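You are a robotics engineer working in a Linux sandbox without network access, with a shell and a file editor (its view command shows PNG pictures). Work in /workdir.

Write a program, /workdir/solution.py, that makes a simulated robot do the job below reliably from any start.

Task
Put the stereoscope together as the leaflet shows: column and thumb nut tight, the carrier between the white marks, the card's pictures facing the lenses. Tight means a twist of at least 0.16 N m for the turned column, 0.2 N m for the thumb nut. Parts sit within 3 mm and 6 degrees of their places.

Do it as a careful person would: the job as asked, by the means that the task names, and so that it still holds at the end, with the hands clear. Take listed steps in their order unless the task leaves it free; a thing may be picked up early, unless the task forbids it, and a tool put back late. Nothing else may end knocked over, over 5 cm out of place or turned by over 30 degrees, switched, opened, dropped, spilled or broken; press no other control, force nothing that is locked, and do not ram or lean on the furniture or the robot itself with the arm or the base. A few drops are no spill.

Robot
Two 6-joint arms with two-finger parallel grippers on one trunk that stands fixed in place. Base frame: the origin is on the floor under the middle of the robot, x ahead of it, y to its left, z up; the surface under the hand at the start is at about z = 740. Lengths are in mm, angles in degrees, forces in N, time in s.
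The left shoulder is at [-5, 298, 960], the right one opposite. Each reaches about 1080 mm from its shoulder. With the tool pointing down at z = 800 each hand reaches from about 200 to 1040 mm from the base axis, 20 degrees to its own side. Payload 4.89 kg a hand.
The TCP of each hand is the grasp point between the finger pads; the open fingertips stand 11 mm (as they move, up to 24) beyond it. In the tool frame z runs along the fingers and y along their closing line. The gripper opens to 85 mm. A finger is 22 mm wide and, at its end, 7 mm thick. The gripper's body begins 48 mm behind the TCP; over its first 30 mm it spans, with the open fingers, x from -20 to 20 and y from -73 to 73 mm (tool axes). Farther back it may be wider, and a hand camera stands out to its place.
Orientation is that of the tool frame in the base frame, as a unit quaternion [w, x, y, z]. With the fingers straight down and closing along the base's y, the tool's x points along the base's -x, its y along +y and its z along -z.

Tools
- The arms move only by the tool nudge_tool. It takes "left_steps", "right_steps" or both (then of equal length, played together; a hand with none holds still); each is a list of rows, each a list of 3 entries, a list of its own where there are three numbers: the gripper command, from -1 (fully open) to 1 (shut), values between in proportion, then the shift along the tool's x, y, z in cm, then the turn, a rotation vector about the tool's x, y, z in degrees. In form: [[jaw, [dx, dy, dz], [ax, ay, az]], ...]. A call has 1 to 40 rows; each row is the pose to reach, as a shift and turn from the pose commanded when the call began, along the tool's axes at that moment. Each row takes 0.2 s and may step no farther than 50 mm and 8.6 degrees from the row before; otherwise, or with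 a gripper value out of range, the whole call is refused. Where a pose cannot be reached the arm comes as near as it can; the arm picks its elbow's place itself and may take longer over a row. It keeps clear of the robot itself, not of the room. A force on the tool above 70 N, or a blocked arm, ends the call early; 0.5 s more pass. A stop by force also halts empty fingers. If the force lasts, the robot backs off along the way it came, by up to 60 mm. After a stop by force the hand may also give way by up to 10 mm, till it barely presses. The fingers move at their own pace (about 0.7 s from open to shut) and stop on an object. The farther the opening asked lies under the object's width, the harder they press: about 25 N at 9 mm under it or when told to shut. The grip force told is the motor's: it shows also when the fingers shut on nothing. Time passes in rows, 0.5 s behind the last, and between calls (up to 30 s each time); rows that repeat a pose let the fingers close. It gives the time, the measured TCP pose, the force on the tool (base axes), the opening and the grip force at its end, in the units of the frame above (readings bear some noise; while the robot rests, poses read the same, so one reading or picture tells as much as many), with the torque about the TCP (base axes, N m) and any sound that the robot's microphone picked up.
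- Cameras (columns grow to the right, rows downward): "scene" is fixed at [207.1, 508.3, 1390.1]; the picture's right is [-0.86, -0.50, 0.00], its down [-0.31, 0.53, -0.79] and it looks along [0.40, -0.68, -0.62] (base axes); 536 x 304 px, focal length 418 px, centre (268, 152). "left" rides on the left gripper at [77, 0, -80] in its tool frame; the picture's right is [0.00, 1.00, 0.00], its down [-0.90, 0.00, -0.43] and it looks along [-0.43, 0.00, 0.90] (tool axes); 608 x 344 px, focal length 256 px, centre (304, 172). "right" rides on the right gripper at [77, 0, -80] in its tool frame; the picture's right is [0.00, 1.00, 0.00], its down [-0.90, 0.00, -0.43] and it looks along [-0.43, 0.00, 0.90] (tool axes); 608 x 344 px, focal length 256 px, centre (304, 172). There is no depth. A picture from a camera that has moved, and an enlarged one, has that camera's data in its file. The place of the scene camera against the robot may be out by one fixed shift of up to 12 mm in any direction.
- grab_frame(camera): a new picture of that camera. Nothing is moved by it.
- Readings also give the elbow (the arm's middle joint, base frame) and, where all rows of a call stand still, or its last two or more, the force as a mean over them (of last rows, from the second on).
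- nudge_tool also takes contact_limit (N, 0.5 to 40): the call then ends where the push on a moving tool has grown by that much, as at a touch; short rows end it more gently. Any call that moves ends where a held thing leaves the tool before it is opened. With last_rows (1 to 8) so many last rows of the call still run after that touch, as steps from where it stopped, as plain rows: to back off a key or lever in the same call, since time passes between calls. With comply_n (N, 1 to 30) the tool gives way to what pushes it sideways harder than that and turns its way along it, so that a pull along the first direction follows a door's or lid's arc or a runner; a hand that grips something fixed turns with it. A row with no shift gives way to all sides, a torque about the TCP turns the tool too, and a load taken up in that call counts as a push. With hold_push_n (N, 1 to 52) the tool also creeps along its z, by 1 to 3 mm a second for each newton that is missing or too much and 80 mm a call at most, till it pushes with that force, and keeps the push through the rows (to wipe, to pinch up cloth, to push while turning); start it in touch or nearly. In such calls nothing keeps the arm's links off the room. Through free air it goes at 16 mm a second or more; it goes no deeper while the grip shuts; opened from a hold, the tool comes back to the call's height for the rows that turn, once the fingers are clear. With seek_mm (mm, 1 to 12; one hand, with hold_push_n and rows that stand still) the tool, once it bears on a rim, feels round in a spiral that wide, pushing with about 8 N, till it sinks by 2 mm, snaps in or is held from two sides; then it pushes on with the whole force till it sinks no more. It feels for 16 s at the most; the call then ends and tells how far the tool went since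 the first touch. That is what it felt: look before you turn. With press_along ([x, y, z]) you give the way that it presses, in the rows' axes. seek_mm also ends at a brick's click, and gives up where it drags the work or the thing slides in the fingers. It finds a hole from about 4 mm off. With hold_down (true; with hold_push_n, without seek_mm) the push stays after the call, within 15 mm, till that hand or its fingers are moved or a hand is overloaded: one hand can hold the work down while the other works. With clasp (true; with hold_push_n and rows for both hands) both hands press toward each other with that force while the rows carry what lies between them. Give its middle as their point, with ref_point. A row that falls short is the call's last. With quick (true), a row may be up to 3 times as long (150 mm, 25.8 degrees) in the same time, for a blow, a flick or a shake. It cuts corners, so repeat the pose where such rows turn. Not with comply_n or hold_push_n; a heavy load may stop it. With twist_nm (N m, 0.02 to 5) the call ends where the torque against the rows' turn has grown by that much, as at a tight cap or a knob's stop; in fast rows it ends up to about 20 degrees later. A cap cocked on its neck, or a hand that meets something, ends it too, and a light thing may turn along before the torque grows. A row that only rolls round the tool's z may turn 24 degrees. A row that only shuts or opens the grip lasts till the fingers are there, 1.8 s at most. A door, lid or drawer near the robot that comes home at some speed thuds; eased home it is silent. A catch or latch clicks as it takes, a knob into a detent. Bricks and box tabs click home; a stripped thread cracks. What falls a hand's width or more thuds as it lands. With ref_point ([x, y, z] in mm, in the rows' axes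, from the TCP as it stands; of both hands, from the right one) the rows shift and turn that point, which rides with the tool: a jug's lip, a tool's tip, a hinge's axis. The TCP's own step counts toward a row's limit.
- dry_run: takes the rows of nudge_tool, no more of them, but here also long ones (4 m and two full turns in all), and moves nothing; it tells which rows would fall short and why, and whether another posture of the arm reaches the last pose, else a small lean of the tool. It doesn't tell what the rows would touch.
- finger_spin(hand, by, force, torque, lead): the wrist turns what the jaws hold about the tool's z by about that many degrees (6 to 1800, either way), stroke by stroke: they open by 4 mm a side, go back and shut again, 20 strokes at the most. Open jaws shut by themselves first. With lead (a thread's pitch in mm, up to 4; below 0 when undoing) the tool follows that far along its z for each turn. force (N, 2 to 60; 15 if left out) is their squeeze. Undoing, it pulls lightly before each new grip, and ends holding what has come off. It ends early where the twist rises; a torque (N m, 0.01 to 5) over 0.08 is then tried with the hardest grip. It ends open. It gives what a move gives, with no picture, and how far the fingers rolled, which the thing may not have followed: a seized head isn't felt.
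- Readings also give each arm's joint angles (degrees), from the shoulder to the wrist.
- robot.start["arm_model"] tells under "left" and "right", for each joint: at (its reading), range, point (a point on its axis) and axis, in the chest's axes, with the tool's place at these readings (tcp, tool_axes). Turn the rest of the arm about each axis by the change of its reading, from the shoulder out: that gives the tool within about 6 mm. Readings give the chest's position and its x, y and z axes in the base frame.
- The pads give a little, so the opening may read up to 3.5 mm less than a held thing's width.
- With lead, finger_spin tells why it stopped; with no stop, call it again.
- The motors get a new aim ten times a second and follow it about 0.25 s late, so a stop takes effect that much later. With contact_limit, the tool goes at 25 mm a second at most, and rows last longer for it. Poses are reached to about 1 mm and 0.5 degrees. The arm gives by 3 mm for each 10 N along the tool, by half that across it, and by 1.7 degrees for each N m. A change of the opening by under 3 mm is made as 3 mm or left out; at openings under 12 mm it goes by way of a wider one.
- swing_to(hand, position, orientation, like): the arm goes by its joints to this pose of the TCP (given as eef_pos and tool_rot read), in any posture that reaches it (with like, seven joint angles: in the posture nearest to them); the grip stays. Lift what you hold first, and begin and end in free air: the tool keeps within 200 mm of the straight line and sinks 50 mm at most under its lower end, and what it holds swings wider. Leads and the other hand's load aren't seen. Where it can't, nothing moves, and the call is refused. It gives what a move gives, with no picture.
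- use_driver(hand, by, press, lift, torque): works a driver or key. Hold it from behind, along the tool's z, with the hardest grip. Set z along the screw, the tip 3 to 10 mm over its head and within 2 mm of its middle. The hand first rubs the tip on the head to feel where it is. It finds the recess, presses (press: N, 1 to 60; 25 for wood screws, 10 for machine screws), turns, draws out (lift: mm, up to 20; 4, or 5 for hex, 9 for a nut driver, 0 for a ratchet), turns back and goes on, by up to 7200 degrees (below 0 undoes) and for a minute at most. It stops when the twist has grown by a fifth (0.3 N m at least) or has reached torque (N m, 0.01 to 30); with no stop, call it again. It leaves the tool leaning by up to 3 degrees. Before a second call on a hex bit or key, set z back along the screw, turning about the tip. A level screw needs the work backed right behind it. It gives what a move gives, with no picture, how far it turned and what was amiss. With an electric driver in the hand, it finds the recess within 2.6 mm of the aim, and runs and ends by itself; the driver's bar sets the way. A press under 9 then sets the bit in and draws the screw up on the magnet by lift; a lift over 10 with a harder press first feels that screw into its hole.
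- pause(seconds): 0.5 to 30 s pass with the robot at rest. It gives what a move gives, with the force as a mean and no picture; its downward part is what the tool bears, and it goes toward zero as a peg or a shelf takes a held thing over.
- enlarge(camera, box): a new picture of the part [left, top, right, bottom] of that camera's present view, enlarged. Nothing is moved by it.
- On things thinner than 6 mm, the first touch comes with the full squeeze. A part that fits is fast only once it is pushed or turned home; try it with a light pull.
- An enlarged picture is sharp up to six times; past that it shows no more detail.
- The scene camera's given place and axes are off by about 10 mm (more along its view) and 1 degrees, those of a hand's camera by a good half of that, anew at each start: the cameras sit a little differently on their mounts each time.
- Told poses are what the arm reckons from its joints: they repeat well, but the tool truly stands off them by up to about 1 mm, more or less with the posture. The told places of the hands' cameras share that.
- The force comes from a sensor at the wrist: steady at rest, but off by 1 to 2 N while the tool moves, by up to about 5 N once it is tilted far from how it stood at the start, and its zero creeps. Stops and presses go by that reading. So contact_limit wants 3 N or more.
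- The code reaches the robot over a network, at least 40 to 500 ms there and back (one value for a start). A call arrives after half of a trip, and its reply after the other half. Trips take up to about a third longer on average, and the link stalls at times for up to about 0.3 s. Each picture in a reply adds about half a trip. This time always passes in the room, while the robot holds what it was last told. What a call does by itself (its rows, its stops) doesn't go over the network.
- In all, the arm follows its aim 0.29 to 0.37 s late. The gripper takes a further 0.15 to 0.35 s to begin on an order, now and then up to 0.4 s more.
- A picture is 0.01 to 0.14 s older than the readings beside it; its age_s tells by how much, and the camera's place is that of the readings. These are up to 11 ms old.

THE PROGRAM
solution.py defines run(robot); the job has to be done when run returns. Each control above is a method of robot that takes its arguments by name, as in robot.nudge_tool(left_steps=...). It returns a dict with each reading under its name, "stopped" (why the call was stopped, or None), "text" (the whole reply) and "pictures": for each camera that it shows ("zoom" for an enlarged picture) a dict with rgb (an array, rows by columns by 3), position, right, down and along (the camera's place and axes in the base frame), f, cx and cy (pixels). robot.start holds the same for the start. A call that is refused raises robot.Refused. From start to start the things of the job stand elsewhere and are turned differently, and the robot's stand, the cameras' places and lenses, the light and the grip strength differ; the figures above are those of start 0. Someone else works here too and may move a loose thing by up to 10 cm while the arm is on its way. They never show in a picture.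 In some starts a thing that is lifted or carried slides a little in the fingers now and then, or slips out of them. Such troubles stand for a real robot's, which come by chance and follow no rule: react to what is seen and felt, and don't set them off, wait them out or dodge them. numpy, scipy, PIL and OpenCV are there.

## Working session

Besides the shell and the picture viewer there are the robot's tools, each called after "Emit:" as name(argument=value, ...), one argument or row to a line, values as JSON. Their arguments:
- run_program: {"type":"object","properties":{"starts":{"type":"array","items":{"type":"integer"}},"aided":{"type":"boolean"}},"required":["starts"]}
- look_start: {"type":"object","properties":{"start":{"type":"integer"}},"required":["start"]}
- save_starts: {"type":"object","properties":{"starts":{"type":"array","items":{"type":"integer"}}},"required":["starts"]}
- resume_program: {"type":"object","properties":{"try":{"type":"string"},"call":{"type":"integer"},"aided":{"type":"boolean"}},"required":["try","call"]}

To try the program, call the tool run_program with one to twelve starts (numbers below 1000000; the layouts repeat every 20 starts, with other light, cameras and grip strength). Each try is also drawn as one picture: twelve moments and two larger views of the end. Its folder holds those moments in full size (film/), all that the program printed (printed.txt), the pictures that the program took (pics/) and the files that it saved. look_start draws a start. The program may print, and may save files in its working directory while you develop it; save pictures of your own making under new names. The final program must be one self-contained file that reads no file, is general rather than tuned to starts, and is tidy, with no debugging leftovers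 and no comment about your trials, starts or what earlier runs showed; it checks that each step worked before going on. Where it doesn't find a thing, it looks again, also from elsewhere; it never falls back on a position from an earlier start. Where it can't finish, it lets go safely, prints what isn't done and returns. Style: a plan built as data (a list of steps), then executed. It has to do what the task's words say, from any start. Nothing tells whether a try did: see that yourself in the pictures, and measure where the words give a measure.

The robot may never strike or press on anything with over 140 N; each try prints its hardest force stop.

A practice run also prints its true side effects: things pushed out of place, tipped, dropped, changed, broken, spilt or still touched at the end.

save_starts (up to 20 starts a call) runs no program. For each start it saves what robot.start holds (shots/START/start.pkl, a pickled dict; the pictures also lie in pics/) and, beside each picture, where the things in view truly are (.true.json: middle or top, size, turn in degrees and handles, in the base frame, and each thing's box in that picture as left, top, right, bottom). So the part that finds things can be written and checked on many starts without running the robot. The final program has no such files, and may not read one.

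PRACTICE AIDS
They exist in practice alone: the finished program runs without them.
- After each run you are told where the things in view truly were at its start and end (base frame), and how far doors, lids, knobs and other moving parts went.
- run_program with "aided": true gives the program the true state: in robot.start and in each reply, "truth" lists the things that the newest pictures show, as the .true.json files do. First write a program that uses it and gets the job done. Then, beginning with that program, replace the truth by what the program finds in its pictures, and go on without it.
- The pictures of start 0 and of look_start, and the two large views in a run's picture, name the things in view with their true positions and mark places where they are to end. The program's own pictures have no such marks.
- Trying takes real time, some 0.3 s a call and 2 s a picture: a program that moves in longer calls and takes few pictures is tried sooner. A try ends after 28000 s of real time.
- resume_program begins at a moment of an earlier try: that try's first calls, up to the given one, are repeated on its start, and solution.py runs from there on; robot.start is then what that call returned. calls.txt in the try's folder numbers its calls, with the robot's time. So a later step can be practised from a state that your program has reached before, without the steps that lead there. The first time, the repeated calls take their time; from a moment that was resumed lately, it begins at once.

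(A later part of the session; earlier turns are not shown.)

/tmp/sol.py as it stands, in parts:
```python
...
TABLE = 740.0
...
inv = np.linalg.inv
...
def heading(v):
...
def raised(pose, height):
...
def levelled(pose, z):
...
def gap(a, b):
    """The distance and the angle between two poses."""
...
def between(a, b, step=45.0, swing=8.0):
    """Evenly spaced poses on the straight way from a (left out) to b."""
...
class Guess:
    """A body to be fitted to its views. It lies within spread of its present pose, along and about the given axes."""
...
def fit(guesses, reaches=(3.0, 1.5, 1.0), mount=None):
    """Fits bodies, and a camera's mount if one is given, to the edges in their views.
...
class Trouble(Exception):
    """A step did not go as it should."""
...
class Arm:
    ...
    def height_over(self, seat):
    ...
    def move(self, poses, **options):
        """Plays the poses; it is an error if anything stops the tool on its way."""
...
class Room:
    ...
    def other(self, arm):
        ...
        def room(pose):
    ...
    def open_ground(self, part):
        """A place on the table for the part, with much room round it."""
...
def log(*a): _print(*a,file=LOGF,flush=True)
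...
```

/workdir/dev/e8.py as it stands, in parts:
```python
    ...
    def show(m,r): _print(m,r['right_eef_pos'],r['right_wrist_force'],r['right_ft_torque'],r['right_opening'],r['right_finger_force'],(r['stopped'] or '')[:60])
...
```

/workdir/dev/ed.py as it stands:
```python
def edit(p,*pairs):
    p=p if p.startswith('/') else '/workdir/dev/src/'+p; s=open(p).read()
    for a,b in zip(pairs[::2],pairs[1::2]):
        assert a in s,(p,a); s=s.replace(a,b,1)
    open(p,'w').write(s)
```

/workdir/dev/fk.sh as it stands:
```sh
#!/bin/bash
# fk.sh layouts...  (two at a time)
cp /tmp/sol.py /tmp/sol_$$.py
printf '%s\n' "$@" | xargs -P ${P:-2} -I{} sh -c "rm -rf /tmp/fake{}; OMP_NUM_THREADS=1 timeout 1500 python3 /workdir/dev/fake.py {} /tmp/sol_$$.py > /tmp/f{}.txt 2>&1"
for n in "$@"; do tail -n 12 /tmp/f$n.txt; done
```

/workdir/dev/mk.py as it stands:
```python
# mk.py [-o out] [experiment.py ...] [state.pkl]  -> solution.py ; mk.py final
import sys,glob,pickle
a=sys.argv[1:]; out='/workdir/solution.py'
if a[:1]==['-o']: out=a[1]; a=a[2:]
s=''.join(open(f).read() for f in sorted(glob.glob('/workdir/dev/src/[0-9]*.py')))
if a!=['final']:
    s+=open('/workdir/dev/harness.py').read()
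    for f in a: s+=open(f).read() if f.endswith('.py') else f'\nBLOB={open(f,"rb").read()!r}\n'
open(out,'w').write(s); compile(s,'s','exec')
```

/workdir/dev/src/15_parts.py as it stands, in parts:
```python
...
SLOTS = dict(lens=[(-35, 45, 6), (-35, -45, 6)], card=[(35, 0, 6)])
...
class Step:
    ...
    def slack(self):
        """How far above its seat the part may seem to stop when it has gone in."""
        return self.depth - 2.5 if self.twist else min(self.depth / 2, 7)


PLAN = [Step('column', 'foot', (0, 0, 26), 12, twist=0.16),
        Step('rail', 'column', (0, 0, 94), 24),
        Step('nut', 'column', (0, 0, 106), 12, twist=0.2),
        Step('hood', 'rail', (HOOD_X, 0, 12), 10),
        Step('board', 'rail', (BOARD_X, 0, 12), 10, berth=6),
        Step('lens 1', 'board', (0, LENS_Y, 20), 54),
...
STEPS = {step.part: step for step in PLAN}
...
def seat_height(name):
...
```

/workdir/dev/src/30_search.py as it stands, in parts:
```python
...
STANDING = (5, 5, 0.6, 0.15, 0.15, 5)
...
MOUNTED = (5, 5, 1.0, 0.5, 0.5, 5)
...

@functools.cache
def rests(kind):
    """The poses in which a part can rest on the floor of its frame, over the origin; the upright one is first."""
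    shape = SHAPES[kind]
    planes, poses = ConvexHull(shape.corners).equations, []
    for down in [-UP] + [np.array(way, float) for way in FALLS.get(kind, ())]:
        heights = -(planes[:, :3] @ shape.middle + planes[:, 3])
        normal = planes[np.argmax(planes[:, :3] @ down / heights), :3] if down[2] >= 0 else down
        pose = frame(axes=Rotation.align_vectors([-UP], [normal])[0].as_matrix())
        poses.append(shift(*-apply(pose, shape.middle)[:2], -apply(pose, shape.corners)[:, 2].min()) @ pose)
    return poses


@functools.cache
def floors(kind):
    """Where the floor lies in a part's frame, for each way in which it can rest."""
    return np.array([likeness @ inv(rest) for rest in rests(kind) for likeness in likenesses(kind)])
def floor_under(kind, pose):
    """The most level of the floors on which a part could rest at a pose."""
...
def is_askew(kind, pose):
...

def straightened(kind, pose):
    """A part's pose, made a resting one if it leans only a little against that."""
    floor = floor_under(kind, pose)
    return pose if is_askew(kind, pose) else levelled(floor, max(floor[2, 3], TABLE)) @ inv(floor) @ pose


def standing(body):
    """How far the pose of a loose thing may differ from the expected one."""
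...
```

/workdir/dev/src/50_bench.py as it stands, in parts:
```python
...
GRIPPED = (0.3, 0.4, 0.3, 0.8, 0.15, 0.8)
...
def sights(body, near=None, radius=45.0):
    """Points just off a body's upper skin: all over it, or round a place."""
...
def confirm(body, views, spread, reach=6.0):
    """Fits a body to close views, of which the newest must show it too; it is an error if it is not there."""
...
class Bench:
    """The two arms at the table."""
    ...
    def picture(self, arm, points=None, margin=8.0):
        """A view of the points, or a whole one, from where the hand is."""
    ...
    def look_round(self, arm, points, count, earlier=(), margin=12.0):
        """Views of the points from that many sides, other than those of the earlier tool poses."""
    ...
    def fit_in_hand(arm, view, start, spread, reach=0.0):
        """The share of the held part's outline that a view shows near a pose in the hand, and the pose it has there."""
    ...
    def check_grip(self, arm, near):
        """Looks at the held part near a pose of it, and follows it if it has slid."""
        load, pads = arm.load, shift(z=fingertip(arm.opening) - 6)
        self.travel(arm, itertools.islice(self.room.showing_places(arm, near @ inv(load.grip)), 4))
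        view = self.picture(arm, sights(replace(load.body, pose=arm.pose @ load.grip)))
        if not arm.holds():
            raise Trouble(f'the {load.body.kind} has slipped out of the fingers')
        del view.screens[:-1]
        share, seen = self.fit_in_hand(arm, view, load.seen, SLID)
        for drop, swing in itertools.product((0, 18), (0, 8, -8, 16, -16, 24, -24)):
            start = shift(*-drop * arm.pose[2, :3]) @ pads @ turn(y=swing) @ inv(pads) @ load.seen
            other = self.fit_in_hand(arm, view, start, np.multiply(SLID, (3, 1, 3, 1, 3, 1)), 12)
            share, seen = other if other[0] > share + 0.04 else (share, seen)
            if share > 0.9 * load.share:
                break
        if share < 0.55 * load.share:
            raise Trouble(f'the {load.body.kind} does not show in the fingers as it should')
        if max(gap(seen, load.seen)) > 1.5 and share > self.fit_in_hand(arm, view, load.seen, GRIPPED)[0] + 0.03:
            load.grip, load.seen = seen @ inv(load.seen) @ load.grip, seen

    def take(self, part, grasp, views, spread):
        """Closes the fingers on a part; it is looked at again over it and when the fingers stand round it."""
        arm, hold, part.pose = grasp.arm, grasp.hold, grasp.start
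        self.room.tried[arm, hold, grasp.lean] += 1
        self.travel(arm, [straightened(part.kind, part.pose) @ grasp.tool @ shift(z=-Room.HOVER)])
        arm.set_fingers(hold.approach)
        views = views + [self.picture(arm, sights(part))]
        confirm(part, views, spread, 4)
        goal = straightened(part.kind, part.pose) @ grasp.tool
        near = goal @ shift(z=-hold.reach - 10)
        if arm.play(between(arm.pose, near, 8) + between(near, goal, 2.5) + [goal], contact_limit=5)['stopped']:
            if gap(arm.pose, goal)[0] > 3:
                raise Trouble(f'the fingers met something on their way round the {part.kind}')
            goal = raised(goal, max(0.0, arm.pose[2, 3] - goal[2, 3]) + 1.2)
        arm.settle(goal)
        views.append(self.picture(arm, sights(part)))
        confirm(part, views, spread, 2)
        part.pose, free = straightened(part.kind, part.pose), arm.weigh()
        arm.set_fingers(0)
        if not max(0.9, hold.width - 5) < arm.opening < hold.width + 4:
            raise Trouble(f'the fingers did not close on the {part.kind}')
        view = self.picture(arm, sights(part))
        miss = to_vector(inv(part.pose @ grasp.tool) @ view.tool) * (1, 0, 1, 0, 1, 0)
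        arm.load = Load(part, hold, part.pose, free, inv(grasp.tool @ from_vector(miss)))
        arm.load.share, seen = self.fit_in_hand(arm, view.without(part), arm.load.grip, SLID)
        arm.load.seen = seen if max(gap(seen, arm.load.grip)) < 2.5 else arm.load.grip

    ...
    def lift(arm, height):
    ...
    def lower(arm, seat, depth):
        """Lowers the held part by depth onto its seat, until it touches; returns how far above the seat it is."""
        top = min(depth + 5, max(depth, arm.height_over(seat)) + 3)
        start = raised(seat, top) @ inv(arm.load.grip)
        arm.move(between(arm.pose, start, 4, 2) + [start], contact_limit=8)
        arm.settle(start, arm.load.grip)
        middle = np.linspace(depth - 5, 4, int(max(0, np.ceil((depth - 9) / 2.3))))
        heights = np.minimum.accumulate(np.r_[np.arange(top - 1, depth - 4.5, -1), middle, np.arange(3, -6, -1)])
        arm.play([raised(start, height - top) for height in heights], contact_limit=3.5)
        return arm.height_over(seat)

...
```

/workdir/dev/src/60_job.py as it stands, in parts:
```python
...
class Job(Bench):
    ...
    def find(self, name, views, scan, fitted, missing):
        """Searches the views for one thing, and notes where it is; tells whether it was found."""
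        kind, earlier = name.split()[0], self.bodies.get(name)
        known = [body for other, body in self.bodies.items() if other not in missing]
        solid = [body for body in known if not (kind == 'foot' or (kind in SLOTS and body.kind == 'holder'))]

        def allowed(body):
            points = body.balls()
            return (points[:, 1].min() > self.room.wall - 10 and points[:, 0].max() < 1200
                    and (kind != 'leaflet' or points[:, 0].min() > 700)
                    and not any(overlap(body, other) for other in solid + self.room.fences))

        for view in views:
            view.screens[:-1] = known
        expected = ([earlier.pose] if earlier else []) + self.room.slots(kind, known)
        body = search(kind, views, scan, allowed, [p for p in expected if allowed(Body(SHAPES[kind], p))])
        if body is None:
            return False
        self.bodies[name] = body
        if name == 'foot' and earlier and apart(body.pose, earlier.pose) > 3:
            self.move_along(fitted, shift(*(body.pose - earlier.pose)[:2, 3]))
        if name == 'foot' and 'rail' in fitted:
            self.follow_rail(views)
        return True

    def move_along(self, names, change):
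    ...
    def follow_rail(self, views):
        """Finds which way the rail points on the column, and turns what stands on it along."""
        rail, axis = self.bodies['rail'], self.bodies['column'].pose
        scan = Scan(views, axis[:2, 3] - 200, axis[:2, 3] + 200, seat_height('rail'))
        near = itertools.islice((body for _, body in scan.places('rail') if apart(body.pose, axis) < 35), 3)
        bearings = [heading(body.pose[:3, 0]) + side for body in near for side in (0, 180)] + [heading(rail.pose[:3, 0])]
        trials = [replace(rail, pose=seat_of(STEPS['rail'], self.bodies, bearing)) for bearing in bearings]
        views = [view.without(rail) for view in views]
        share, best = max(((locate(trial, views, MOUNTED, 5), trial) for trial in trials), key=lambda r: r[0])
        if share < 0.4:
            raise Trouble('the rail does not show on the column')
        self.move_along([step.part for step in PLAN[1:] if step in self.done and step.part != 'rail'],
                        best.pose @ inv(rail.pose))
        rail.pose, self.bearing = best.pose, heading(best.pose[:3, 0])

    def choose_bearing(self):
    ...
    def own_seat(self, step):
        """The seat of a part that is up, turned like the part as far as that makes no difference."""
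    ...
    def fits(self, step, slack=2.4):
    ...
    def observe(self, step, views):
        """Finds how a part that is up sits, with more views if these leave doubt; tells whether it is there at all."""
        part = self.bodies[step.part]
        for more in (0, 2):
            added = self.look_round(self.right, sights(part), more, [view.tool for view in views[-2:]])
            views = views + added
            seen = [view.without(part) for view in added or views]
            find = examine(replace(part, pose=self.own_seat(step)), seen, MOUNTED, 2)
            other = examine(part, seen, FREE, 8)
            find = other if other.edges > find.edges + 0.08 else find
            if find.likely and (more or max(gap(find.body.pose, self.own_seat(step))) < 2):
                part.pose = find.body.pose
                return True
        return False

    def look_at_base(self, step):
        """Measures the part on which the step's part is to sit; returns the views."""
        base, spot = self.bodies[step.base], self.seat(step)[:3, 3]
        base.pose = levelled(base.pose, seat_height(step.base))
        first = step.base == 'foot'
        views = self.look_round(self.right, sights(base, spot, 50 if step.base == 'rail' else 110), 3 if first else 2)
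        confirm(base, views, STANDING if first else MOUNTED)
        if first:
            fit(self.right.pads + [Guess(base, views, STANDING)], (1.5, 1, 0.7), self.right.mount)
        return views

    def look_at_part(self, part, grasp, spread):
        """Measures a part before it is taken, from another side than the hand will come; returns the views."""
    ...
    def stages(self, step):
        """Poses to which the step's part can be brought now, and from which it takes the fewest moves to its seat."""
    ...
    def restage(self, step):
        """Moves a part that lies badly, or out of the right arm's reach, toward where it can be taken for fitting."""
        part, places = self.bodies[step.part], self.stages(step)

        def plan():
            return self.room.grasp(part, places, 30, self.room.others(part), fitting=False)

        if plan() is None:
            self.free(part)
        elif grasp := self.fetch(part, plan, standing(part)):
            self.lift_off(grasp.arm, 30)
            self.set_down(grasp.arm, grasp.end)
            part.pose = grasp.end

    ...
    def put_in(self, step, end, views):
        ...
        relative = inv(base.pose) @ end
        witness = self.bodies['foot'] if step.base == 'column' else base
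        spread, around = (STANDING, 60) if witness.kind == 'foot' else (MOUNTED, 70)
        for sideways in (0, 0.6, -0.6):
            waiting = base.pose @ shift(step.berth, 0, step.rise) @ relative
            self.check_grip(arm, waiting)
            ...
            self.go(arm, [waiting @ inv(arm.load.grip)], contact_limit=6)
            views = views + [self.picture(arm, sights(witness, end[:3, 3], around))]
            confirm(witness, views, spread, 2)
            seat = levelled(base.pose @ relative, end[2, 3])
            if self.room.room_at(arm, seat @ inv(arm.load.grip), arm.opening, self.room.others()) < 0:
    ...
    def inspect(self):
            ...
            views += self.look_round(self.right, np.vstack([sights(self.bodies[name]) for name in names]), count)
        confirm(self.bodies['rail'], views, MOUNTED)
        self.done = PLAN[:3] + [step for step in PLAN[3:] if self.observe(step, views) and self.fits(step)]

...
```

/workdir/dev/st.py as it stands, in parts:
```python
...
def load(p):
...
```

```bash
cd /workdir; cat > /tmp/p3.py <<'EOF'
exec(open('/workdir/dev/ed.py').read())
edit('15_parts.py',
'return self.depth - 2.5 if self.twist','return self.depth - 2 if self.twist')
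edit('30_search.py',
'''def straightened(kind, pose):
    """A part's pose, made a resting one if it leans only a little against that."""
    floor = floor_under(kind, pose)
    return pose if is_askew(kind, pose) else levelled(floor, max(floor[2, 3], TABLE)) @ inv(floor) @ pose
''','''@functools.cache
def levels(kind):
    """The heights at which a part usually stands: on the table, in the holder and at its place."""
    return np.array([TABLE] + [TABLE + slot[2] for slot in SLOTS.get(kind, ())]
                    + [seat_height(name) for name in STEPS if name.split()[0] == kind])


def straightened(kind, pose):
    """A part's pose, made a resting one on a usual level as far as it differs only a little from that."""
    if is_askew(kind, pose):
        return pose
    floor = floor_under(kind, pose)
    level = levels(kind)[np.argmin(abs(levels(kind) - floor[2, 3]))]
    return levelled(floor, level if floor[2, 3] < level + 3.1 and floor[2, 3] > level - 3.1 or level == TABLE > floor[2, 3]
                    else floor[2, 3]) @ inv(floor) @ pose
''')
edit('30_search.py',
'''    floor = floor_under(kind, pose)
    level = levels(kind)[np.argmin(abs(levels(kind) - floor[2, 3]))]
    return levelled(floor, level if floor[2, 3] < level + 3.1 and floor[2, 3] > level - 3.1 or level == TABLE > floor[2, 3]
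                    else floor[2, 3]) @ inv(floor) @ pose
''','''    floor = floor_under(kind, pose)
    height = max(floor[2, 3], TABLE)
    level = levels(kind)[np.argmin(abs(levels(kind) - height))]
    return levelled(floor, level if abs(level - height) < 3.2 else height) @ inv(floor) @ pose
''')
edit('50_bench.py',
'max(gap(seen, arm.load.grip)) < 2.5','max(gap(seen, arm.load.grip)) < 3',
'''        top = min(depth + 5, max(depth, arm.height_over(seat)) + 3)
        start = raised(seat, top) @ inv(arm.load.grip)
        arm.move(between(arm.pose, start, 4, 2) + [start], contact_limit=8)
''','''        height = arm.height_over(seat)
        top = min(depth + 5, max(depth, height) + 3)
        start = raised(seat, top) @ inv(arm.load.grip)
        if height < top:
            Bench.lift(arm, top - height)
        arm.move(between(arm.pose, start, 4, 2) + [start], contact_limit=8)
''')
edit('60_job.py',
'''        self.bodies[name] = body
''','''        self.bodies[name], body.pose = body, straightened(kind, body.pose)
''',
'''        self.move_along([step.part for step in PLAN[1:] if step in self.done and step.part != 'rail'],
                        best.pose @ inv(rail.pose))
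        rail.pose, self.bearing = best.pose, heading(best.pose[:3, 0])
''','''        pose = levelled(best.pose, seat_height('rail'))
        self.move_along([step.part for step in PLAN[3:] if step in self.done], pose @ inv(rail.pose))
        rail.pose, self.bearing = pose, heading(pose[:3, 0])
''',
'''            find = other if other.edges > find.edges + 0.08 else find
            if find.likely and (more or max(gap(find.body.pose, self.own_seat(step))) < 2):
                part.pose = find.body.pose
                return True
        return False
''','''            find = other if other.edges > find.edges + 0.08 else find
            pose = straightened(part.kind, find.body.pose)
            if find.likely and (more or max(gap(pose, self.own_seat(step))) < 2):
                part.pose = pose
                return True
        return False

    def measure(self, name, views, reach=6.0):
        """Fits a part that is in its place to close views."""
        body = self.bodies[name]
        confirm(body, views, STANDING if name == 'foot' else MOUNTED, reach)
        body.pose = levelled(body.pose, seat_height(name))
''',
'''        base.pose = levelled(base.pose, seat_height(step.base))
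        first = step.base == 'foot'
        views = self.look_round(self.right, sights(base, spot, 50 if step.base == 'rail' else 110), 3 if first else 2)
        confirm(base, views, STANDING if first else MOUNTED)
        if first:
            fit(self.right.pads + [Guess(base, views, STANDING)], (1.5, 1, 0.7), self.right.mount)
        return views
''','''        first = step.base == 'foot'
        views = self.look_round(self.right, sights(base, spot, 50 if step.base == 'rail' else 110), 3 if first else 2)
        self.measure(step.base, views)
        if first:
            fit(self.right.pads + [Guess(base, views, STANDING)], (1.5, 1, 0.7), self.right.mount)
            self.measure(step.base, views, 2)
        return views
''',
'''        witness = self.bodies['foot'] if step.base == 'column' else base
        spread, around = (STANDING, 60) if witness.kind == 'foot' else (MOUNTED, 70)
''','''        witness = 'foot' if step.base == 'column' else step.base
''',
'''            views = views + [self.picture(arm, sights(witness, end[:3, 3], around))]
            confirm(witness, views, spread, 2)
''','''            views = views + [self.picture(arm, sights(self.bodies[witness], end[:3, 3], 65))]
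            self.measure(witness, views, 2)
''',
'''        confirm(self.bodies['rail'], views, MOUNTED)
''','''        self.measure('rail', views)
''',
'''        part, places = self.bodies[step.part], self.stages(step)

''','''        part, places = self.bodies[step.part], self.stages(step)
        if not places:
            raise Trouble(f'no way was found to bring the {part.kind} to its place')

''')
EOF
python3 /tmp/p3.py; sed -n '/def stages/,/def restage/p' dev/src/60_job.py; cat dev/st.py dev/t6.py dev/events.py
```

```text
    def stages(self, step):
        """Poses to which the step's part can be brought now, and from which it takes the fewest moves to its seat."""
        part, others = self.bodies[step.part], self.room.others(self.bodies[step.part])
        places = [p for p in self.room.stands(part) if self.room.grasp(part, [self.seat(step)], step.rise, others, start=p)]
        ground = self.room.open_ground(part)
        lying = [ground @ turn(z=yaw) @ rest for rest in rests(part.kind)[1:] for yaw in range(0, 360, 45)]
        for _ in range(2):
            if self.room.grasp(part, places, 30, others, fitting=False):
                break
            places = [p for p in lying if self.room.grasp(part, places, 30, others, fitting=False, start=p)]
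        return places

    def restage(self, step):
# load a state for offline planning:  j=load(path)
import sys,glob,pickle,time,os
os.makedirs('/tmp/st',exist_ok=True); os.chdir('/tmp/st')
exec(compile(''.join(open(f).read() for f in sorted(glob.glob('/workdir/dev/src/[0-9]*.py')))+open('/workdir/dev/harness.py').read(),'src','exec'))
def load(p):
    class R: start=pickle.load(open('/workdir/shots/1/start.pkl','rb')); Refused=Exception
    return restore(R,open(p,'rb').read())
def G(g): return None if g is None else f'{g.arm.side} {HOLDS_OF(g)} lean {g.lean} cost {g.cost:.2f} end={g.end[:3,3].round()} yaw {heading(g.end[:3,0]):.0f} tilt {angle(g.end[:3,2],UP):.0f}'
def HOLDS_OF(g): return (g.hold.point,g.hold.reach)
# feasibility of regrasps for each rest
import sys,glob,pickle,time
exec(''.join(open(f).read() for f in sorted(glob.glob('/workdir/dev/src/[0-9]*.py'))))
class R: 
    start=pickle.load(open('/workdir/shots/1/start.pkl','rb')); Refused=Exception
j=Job(R); j.room.wall=-579
for kind in sys.argv[1:]:
    for i,rest in enumerate(rests(kind)):
        out=[]; t=time.time()
        for yaw in range(0,360,45):
            part=Body(SHAPES[kind],shift(650,-250,TABLE)@turn(z=yaw)@rest,kind); res=[]
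            for r in rests(kind):
                g=j.room.grasp(part,[shift(570,-150,TABLE)@turn(z=y)@r for y in range(0,360,30)],30,[],fitting=False)
                res.append('-' if g is None else f'{g.arm.side[0]}{HOLDS[kind].index(g.hold)}:{g.lean}')
            out.append('/'.join(res))
        print(kind,i,f'tilt {angle(rest[:3,2],UP):.0f}',out,f'{time.time()-t:.0f}s')
def drop(kind,rest,x,y,yaw,skip=0):
    def e(s,side):
        p=s.held[side]
        if p is not None and p.kind==kind and p.pose[2,3]>800 and (kind not in('nut','column') or kind not in s.turned):
            G2={}; exec(compile(''.join(open(f).read() for f in sorted(glob.glob('/workdir/dev/src/[123]*.py'))),'x','exec'),G2)
            s.held[side]=None; s.open[side]=0.; p.pose=shift(x,y,740)@turn(z=yaw)@G2['rests'](kind)[rest]
            for d in range(0,400,10):
                for a in range(0,360,45):
                    p.pose=shift(x+d*np.cos(a*DEGREE),y+d*np.sin(a*DEGREE),740)@turn(z=yaw)@G2['rests'](kind)[rest]
                    if all(b is p or b.clearance(p.balls())>15 for b in s.bodies): print('FAKE drop',kind,p.middle.round(),'call',s.calls); return 'the held thing left the tool'
    return e
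```

```bash
cd /workdir; cat > /tmp/p4.py <<'EOF'
exec(open('/workdir/dev/ed.py').read())
edit('60_job.py',
'''        if not places:
            raise Trouble(f'no way was found to bring the {part.kind} to its place')
''','',
'''        ground = self.room.open_ground(part)
        lying''','''        if not places:
            raise Trouble(f'no way was found to bring the {part.kind} to its place')
        ground = self.room.open_ground(part)
        lying''')
EOF
python3 /tmp/p4.py; python3 dev/mk.py -o /tmp/sol.py; dev/fk.sh 13 3; python3 dev/mk.py
```

```text
card: the right arm was stopped (the force on the tool changed by as much as was asked)
card: the card is not where it was
The stereoscope is put together.
FAKE END 13 placed 10 sim 851 calls 433 pics 147 cpu 147 []
The stereoscope is put together.
FAKE END 3 placed 10 sim 670 calls 338 pics 112 cpu 115 []
```

```bash
cd /workdir; awk '/===== card/{c++} c>=1' /tmp/fake13/log.txt | grep -v "^    call\|n=8" | cut -c1-260 | head -40; ls /tmp/fake13/*.jpg | tail -22 | head -12; cat dev/m.py
```

```text
===== card t 633.6 call 316
  confirm#80 carrier n=2 0.71 last=0.67 d=[ 0.1 -0.1  0.2 -0.  -0.2  0. ] at=[ 715.9 -187.   860.2] yaw=-179.9 tilt=0.2 ERR=[0.  0.  0.2] T-180/0
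  examine#81 card n=1 e=0.78 c=0.77 facing=1.00 d=[-0.8  0.7 -0.2  0.5 -0.1  0.4] at=[ 810.8 -441.   746.3] yaw=-5.9 tilt=0.1 ERR=[-0.2  0.   0.8] T-6/0
  confirm#82 card n=2 0.73 last=0.61 d=[ 0.2 -0.  -0.1 -0.1 -0.  -0.1] at=[ 811.1 -441.1  746.2] yaw=-6.0 tilt=0.1 ERR=[-0.  -0.   0.7] T-6/0
  confirm#83 card n=3 0.72 last=0.65 d=[ 0.1 -0.   0.   0.  -0.1  0. ] at=[ 811.1 -441.1  746.2] yaw=-6.0 tilt=0.2 ERR=[ 0.  -0.   0.7] T-6/0
  weigh: 0 
  take: right (0, 0, 78) reach 10 lean 12 cost 1.08 opening 1.9 share 0.56 TRUE-in-tool=[ 6.7 -0.2 47.6] est=[ 6.5  0.  47.1] T-6/0 est-6/0 
  weigh: 0 
  grip#84 card share=0.83/0.56 change=[ 0.2  1.9  5.5  0.7 -0.2  0.8] seen-grip=[-0.1 -0.9 -1.3 -0.5  0.2 -0.9] TRUE-in-tool=[ 6.3  0.4 46.7] est=[ 6.7  0.1 41.4] T-180/0 est-179/1
  confirm#85 carrier n=3 0.71 last=0.71 d=[ 0.1  0.   0.1 -0.  -0.2 -0. ] at=[ 715.9 -187.   860.1] yaw=-179.9 tilt=0.2 ERR=[-0.   0.   0.1] T-180/0
#### card: the right arm was stopped (the force on the tool changed by as much as was asked)
  grip#86 card share=0.86/0.56 change=[ 0. -0. -0.  0.  0.  0.] seen-grip=[-0.1 -0.9 -1.3 -0.5  0.2 -0.9] TRUE-in-tool=[ 7.  -0.1 47. ] est=[ 6.7  0.1 41.4] T-7/1 est-6/0
  lower: 0.5 [ 0.1 -0.   0.5  0.  -0.1  0. ] 
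  follow_rail: at=[ 616.1 -187.   860. ] yaw=0.0 tilt=0.0 ERR=[ 0.1 -0.   0. ] T0/0 cpu=4.7
  survey: wall -575.0 mount [ 5.48  0.05 -1.52  0.15  0.13 -0.11] cpu=10.3
===== card t 728.3 call 365
  confirm#87 carrier n=2 0.71 last=0.76 d=[ 0.1  0.2  0.2 -0.  -0.1  0.1] at=[ 715.9 -187.   860.2] yaw=-179.9 tilt=0.1 ERR=[-0.   0.   0.2] T-180/0
  examine#88 card n=1 e=0.62 c=0.79 facing=1.00 d=[-6.4  6.  -0.2 -0.4  0.3  0.6] at=[ 805.3 -436.1  745.8] yaw=-6.5 tilt=0.5 ERR=[-5.5  7.2  4.3] T-7/1
  examine#89 card n=1 e=0.62 c=0.78 facing=1.00 d=[-0.3  1.   0.2 -0.4 -0.1 -0.5] at=[ 805.1 -435.1  746. ] yaw=-6.9 tilt=0.8 ERR=[-5.7  8.5  4.5] T-7/1
  confirm#90 card n=2 0.39 last=0.02 d=[ 0.  0.  0. -0.  0.  0.] at=[ 805.1 -435.1  746. ] yaw=-6.9 tilt=0.8 ERR=[-5.7  8.5  4.5] T-7/1
#### card: the card is not where it was
  follow_rail: at=[ 616.2 -187.1  860. ] yaw=0.0 tilt=0.0 ERR=[ 0.2 -0.1  0. ] T0/0 cpu=5.0
  survey: wall -575.0 mount [ 5.48  0.05 -1.52  0.15  0.13 -0.11] cpu=10.1
===== card t 775.6 call 393
  confirm#91 carrier n=2 0.70 last=0.76 d=[ 0.  -0.   0.1  0.  -0.  -0. ] at=[ 716.  -187.   860.1] yaw=-179.9 tilt=0.0 ERR=[-0.  -0.   0.1] T-180/0
  examine#92 card n=1 e=0.62 c=0.79 facing=1.00 d=[-0.3 -0.3 -0.4  0.1 -3.   1.2] at=[ 810.1 -443.   745.6] yaw=-5.9 tilt=3.0 ERR=[-3.2  0.2  4. ] T-7/1
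  confirm#93 card n=2 0.69 last=0.67 d=[ 1.7 -0.1 -2.6 -0.7  0.8 -0.8] at=[ 811.9 -443.3  743.1] yaw=-6.7 tilt=2.3 ERR=[-0.7  0.4  1.6] T-7/1
  confirm#94 card n=3 0.71 last=0.68 d=[-0.5  0.1 -0.2  0.1  0.4  0.1] at=[ 811.5 -443.2  742.8] yaw=-6.7 tilt=1.8 ERR=[-0.8  0.4  1.3] T-7/1
  weigh: 0 
  take: right (0, 30, 78) reach 10 lean 12 cost 1.50 opening 1.9 share 0.46 TRUE-in-tool=[21.  -0.2 56.6] est=[20.9  0.  58.1] T-7/1 est-7/0 
  weigh: 0 
  grip#95 card share=0.86/0.46 change=[-0.  0.  0.  0. -0.  0.] seen-grip=[ 0.   0.1  0.6 -0.   0.1  0. ] TRUE-in-tool=[20.4  0.3 57.3] est=[20.9  0.  58.1] T-180/1 est-180/0
  confirm#96 carrier n=3 0.70 last=0.68 d=[ 0.  -0.   0.1  0.  -0.1 -0. ] at=[ 715.9 -187.   860.1] yaw=-179.9 tilt=0.1 ERR=[-0.  -0.   0.1] T-180/0
  lower: -1.0 [-0.1 -0.3 -1.  -0.   0.  -0. ] 
  examine#97 card n=1 e=0.88 c=0.96 facing=0.00 d=[-0.3  0.3  0.1  0.   0.3  0. ] at=[ 716.2 -187.3  884.1] yaw=-179.8 tilt=0.3 ERR=[ 0.  -0.3  0.6] T-180/0
  examine#98 card n=1 e=0.82 c=0.96 facing=0.00 d=[-0.3  0.7  0.8  0.1  0.4  0.1] at=[ 716.4 -187.5  883.8] yaw=-179.9 tilt=0.4 ERR=[ 0.1 -0.4  0.3] T-180/0
  fits: card True [-0.3  0.3  0.  -0.  -0.   0. ] 
===== inspect t 832.5 call 421
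  confirm#99 rail n=5 0.81 last=0.66 d=[-0.1  0.1  0.1  0.1 -0.2 -0. ] at=[ 616.  -187.   860.1] yaw=0.0 tilt=0.2 ERR=[-0.  -0.   0.1] T0/0
  examine#100 hood n=5 e=0.72 c=0.90 d=[-0.  -0.   0.3 -0.   0.  -0.2] at=[ 498.  -187.   872.3] yaw=-0.2 tilt=0.0 ERR=[ 0.  -0.   0.1] T0/0
/tmp/fake13/fit092.jpg
/tmp/fake13/fit093.jpg
/tmp/fake13/fit094.jpg
/tmp/fake13/fit095.jpg
/tmp/fake13/fit096.jpg
/tmp/fake13/fit097.jpg
/tmp/fake13/fit098.jpg
/tmp/fake13/fit099.jpg
/tmp/fake13/fit100.jpg
/tmp/fake13/fit101.jpg
/tmp/fake13/fit102.jpg
/tmp/fake13/fit103.jpg
import sys
from PIL import Image
R=sys.argv[1]; ims=[Image.open(f'{R}/fit{int(n):03d}.jpg' if n.isdigit() else f'{R}/{n}').convert('RGB').resize((608,344)) for n in sys.argv[2:]]
c=2 if len(ims)>1 else 1
M=Image.new('RGB',(608*c,344*((len(ims)+c-1)//c)))
for i,im in enumerate(ims): M.paste(im,(608*(i%c),344*(i//c)))
M.save('/workdir/dev/t.png')
```

```bash
cd /workdir; python3 dev/m.py /tmp/fake13 84 95 88 90; cp dev/t.png dev/t1.png; python3 dev/m.py runs/031_start52 80 81 49 65
```

```text
(no output)
```

View /workdir/dev/t1.png

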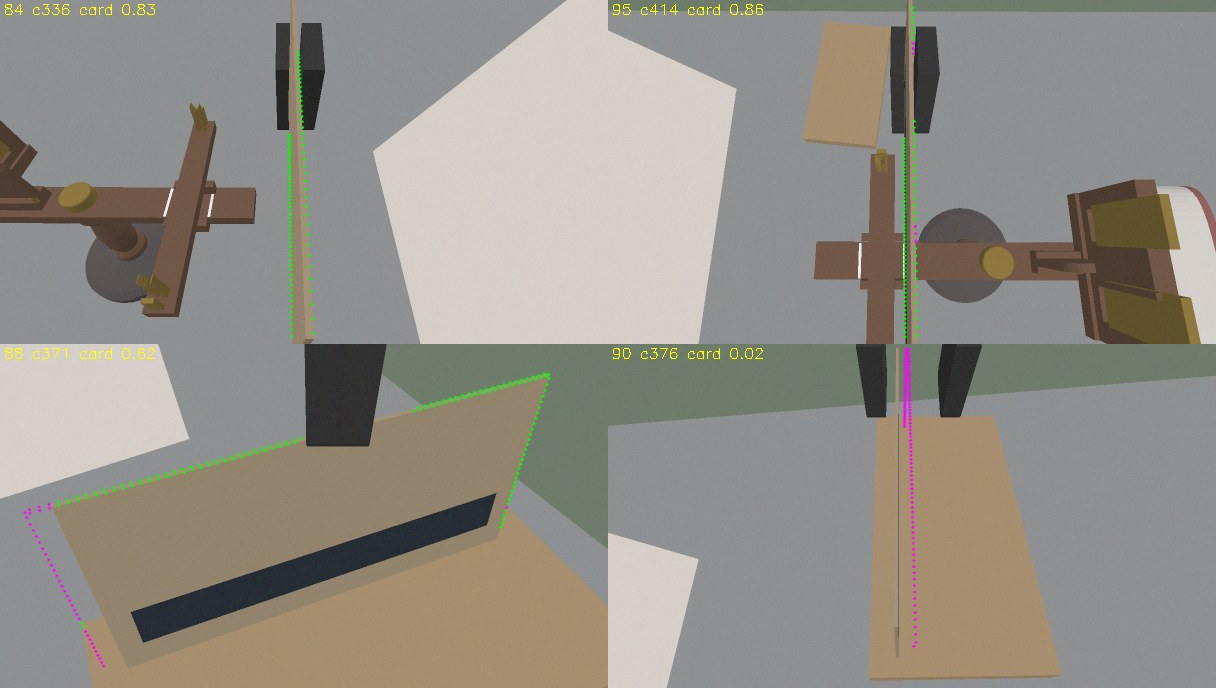

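View /workdir/dev/t.png

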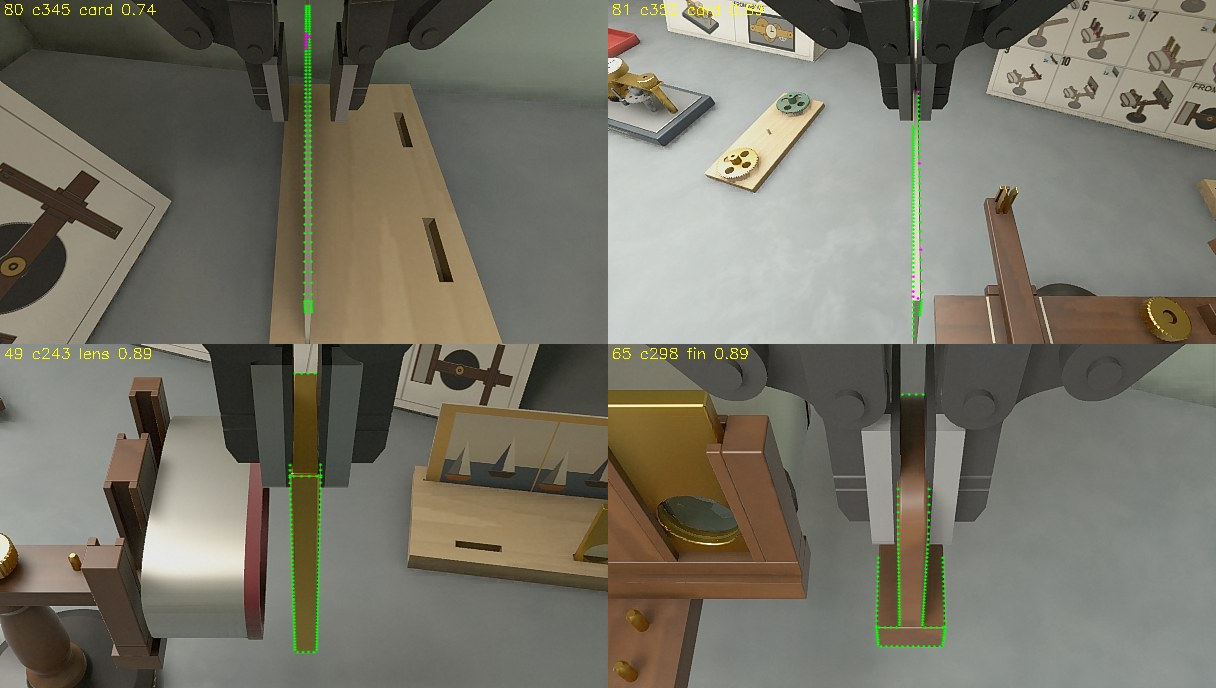

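```bash
cd /workdir; cat > /tmp/p5.py <<'EOF'
exec(open('/workdir/dev/ed.py').read())
edit('50_bench.py',
'''        """Looks at the held part near a pose of it, and follows it if it has slid."""
''','''        """Looks at the held part near a pose of it, and follows it if it has slid.

        The card is seen edge on, where a slide does not show.
        """
''',
'''        if max(gap(seen, load.seen)) > 1.5 and share > self.fit_in_hand(arm, view, load.seen, GRIPPED)[0] + 0.03:
            load.grip''','''        moved = load.body.kind != 'card' and max(gap(seen, load.seen)) > 1.5
        if moved and share > self.fit_in_hand(arm, view, load.seen, GRIPPED)[0] + 0.03:
            load.grip''')
EOF
python3 /tmp/p5.py; python3 dev/mk.py
cat > dev/sum.sh <<'EOF'
#!/bin/bash
# short digest of a run's log
grep -v "^    call" $1/log.txt | grep "lower\|feel\|fits.*False\|====\|####\|grip#\|stages\|drag\|bearing\|take:" | cut -c1-${W:-215} | sed 's/  */ /g; s/-0\. /0 /g; s/ 0\. / 0 /g'
EOF
chmod +x dev/sum.sh
```

```text
(no output)
```

Emit:
run_program(
  starts=[46,59,45],
  aided=true,
)

```text
start 46: the program ran to its end; ended at 894 s after 374 calls; force stops 0; side effects: none; picture: runs/032_start46/film.png
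truly, at the start (base frame, mm): iron foot middle [748.0, -240.0, 759.0], turned -156.0 degrees; slide rail middle [880.0, -245.0, 751.0], turned -90.0 degrees; eye hood middle [589.0, -85.0, 771.0], turned -68.0 degrees; lens board middle [959.0, 13.0, 777.0], turned -171.0 degrees; framed lens middle [774.0, -469.0, 779.0], turned 4.0 degrees; framed lens middle [780.0, -559.0, 779.0], turned 4.0 degrees; dividing fin middle [807.0, -11.0, 770.0], turned 67.0 degrees; card carrier middle [869.0, 38.0, 769.0], turned 5.0 degrees; stereo card middle [847.0, -510.0, 790.0], turned 4.0 degrees; turned column middle [681.0, -367.0, 799.0], turned -70.0 degrees; thumb nut middle [566.0, -444.0, 747.0], turned -96.0 degrees; new wheel middle [655.0, 275.0, 764.0], turned -90.0 degrees
truly, at the end (base frame, mm): iron foot middle [748.0, -240.0, 759.0], turned -156.0 degrees; slide rail middle [757.0, -235.0, 871.0], turned 32.0 degrees; eye hood middle [647.0, -303.0, 903.0], turned 32.0 degrees; lens board middle [676.0, -285.0, 909.0], turned -148.0 degrees; framed lens middle [660.0, -259.0, 925.0], turned 32.0 degrees; framed lens middle [693.0, -312.0, 925.0], turned 32.0 degrees; dividing fin middle [704.0, -269.0, 902.0], turned 32.0 degrees; card carrier middle [833.0, -186.0, 889.0], turned -148.0 degrees; stereo card middle [832.0, -185.0, 929.0], turned 32.0 degrees; turned column middle [748.0, -240.0, 825.0], turned 111.0 degrees; thumb nut middle [748.0, -240.0, 879.0], turned 56.0 degrees
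The stereoscope is put together.

start 59: the program ran to its end; ended at 894 s after 404 calls; force stops 0; side effects: none; picture: runs/032_start59/film.png
truly, at the start (base frame, mm): iron foot middle [506.0, -184.0, 759.0], turned -103.0 degrees; slide rail middle [785.0, -213.0, 751.0], turned -85.0 degrees; eye hood middle [800.0, 211.0, 771.0], turned -113.0 degrees; lens board middle [571.0, 21.0, 777.0], turned 178.0 degrees; framed lens middle [627.0, -324.0, 779.0], turned 10.0 degrees; framed lens middle [642.0, -412.0, 779.0], turned 10.0 degrees; dividing fin middle [438.0, -302.0, 770.0], turned -46.0 degrees; card carrier middle [727.0, 42.0, 769.0], turned -48.0 degrees; stereo card middle [704.0, -356.0, 790.0], turned 10.0 degrees; turned column middle [532.0, -314.0, 799.0], turned -102.0 degrees; thumb nut middle [528.0, -408.0, 747.0], turned -125.0 degrees; new wheel middle [555.0, 325.0, 764.0], turned -90.0 degrees; slotted holder middle [669.0, -362.0, 748.0], turned -80.0 degrees; peg board middle [630.0, 325.0, 752.0], turned -90.0 degrees; corroded wheel middle [705.0, 325.0, 764.0], turned -90.0 degrees
truly, at the end (base frame, mm): iron foot middle [506.0, -184.0, 759.0], turned -103.0 degrees; slide rail middle [514.0, -189.0, 871.0], turned -26.0 degrees; eye hood middle [398.0, -133.0, 903.0], turned -26.0 degrees; lens board middle [429.0, -147.0, 909.0], turned 155.0 degrees; framed lens middle [415.0, -175.0, 925.0], turned 155.0 degrees; framed lens middle [442.0, -118.0, 925.0], turned 153.0 degrees; dividing fin middle [457.0, -161.0, 902.0], turned -26.0 degrees; card carrier middle [596.0, -228.0, 889.0], turned -26.0 degrees; stereo card middle [596.0, -228.0, 929.0], turned 154.0 degrees; turned column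 middle [506.0, -184.0, 825.0], turned 91.0 degrees; thumb nut middle [506.0, -184.0, 879.0], turned 43.0 degrees; knurled nut middle [610.0, 502.0, 831.0], turned -90.0 degrees; new wheel middle [555.0, 325.0, 764.0], turned -90.0 degrees; escape wheel middle [601.0, 537.0, 805.0], turned -90.0 degrees; dial bridge middle [610.0, 590.0, 830.0], turned -90.0 degrees; third wheel middle [616.0, 566.0, 798.0], turned -90.0 degrees
rail: the rail is not where it was
The stereoscope is put together.

start 45: the program ran to its end; ended at 719 s after 358 calls; force stops 0; side effects: none; picture: runs/032_start45/film.png
truly, at the start (base frame, mm): iron foot middle [697.0, -358.0, 759.0], turned 96.0 degrees; slide rail middle [408.0, -213.0, 751.0], turned 93.0 degrees; eye hood middle [604.0, 31.0, 771.0], turned -157.0 degrees; lens board middle [723.0, -188.0, 777.0], turned -99.0 degrees; framed lens middle [668.0, -497.0, 779.0], turned -7.0 degrees; framed lens middle [656.0, -587.0, 779.0], turned -7.0 degrees; dividing fin middle [391.0, -452.0, 770.0], turned 143.0 degrees; card carrier middle [759.0, 49.0, 769.0], turned 139.0 degrees; stereo card middle [732.0, -551.0, 790.0], turned -7.0 degrees; turned column middle [515.0, -322.0, 799.0], turned -55.0 degrees; thumb nut middle [511.0, -399.0, 747.0], turned -115.0 degrees; slotted holder middle [697.0, -547.0, 748.0], turned -97.0 degrees; new wheel middle [555.0, 225.0, 764.0], turned -90.0 degrees; peg board middle [630.0, 225.0, 752.0], turned -90.0 degrees; corroded wheel middle [705.0, 225.0, 764.0], turned -90.0 degrees
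truly, at the end (base frame, mm): iron foot middle [697.0, -358.0, 759.0], turned 95.0 degrees; slide rail middle [706.0, -355.0, 871.0], turned 16.0 degrees; eye hood middle [582.0, -390.0, 903.0], turned 16.0 degrees; lens board middle [615.0, -381.0, 909.0], turned -164.0 degrees; framed lens middle [606.0, -351.0, 925.0], turned 16.0 degrees; framed lens middle [625.0, -411.0, 925.0], turned 16.0 degrees; dividing fin middle [645.0, -373.0, 902.0], turned -164.0 degrees; card carrier middle [792.0, -329.0, 889.0], turned 16.0 degrees; stereo card middle [792.0, -329.0, 929.0], turned 16.0 degrees; turned column middle [697.0, -358.0, 825.0], turned 114.0 degrees; thumb nut middle [697.0, -358.0, 879.0], turned 63.0 degrees; knurled nut middle [610.0, 402.0, 831.0], turned -90.0 degrees; dial bridge middle [610.0, 490.0, 830.0], turned -90.0 degrees; escape wheel middle [601.0, 437.0, 805.0], turned -90.0 degrees; third wheel middle [616.0, 466.0, 798.0], turned -90.0 degrees; knurled nut middle [610.0, 578.0, 831.0], turned -90.0 degrees
The stereoscope is put together.
```

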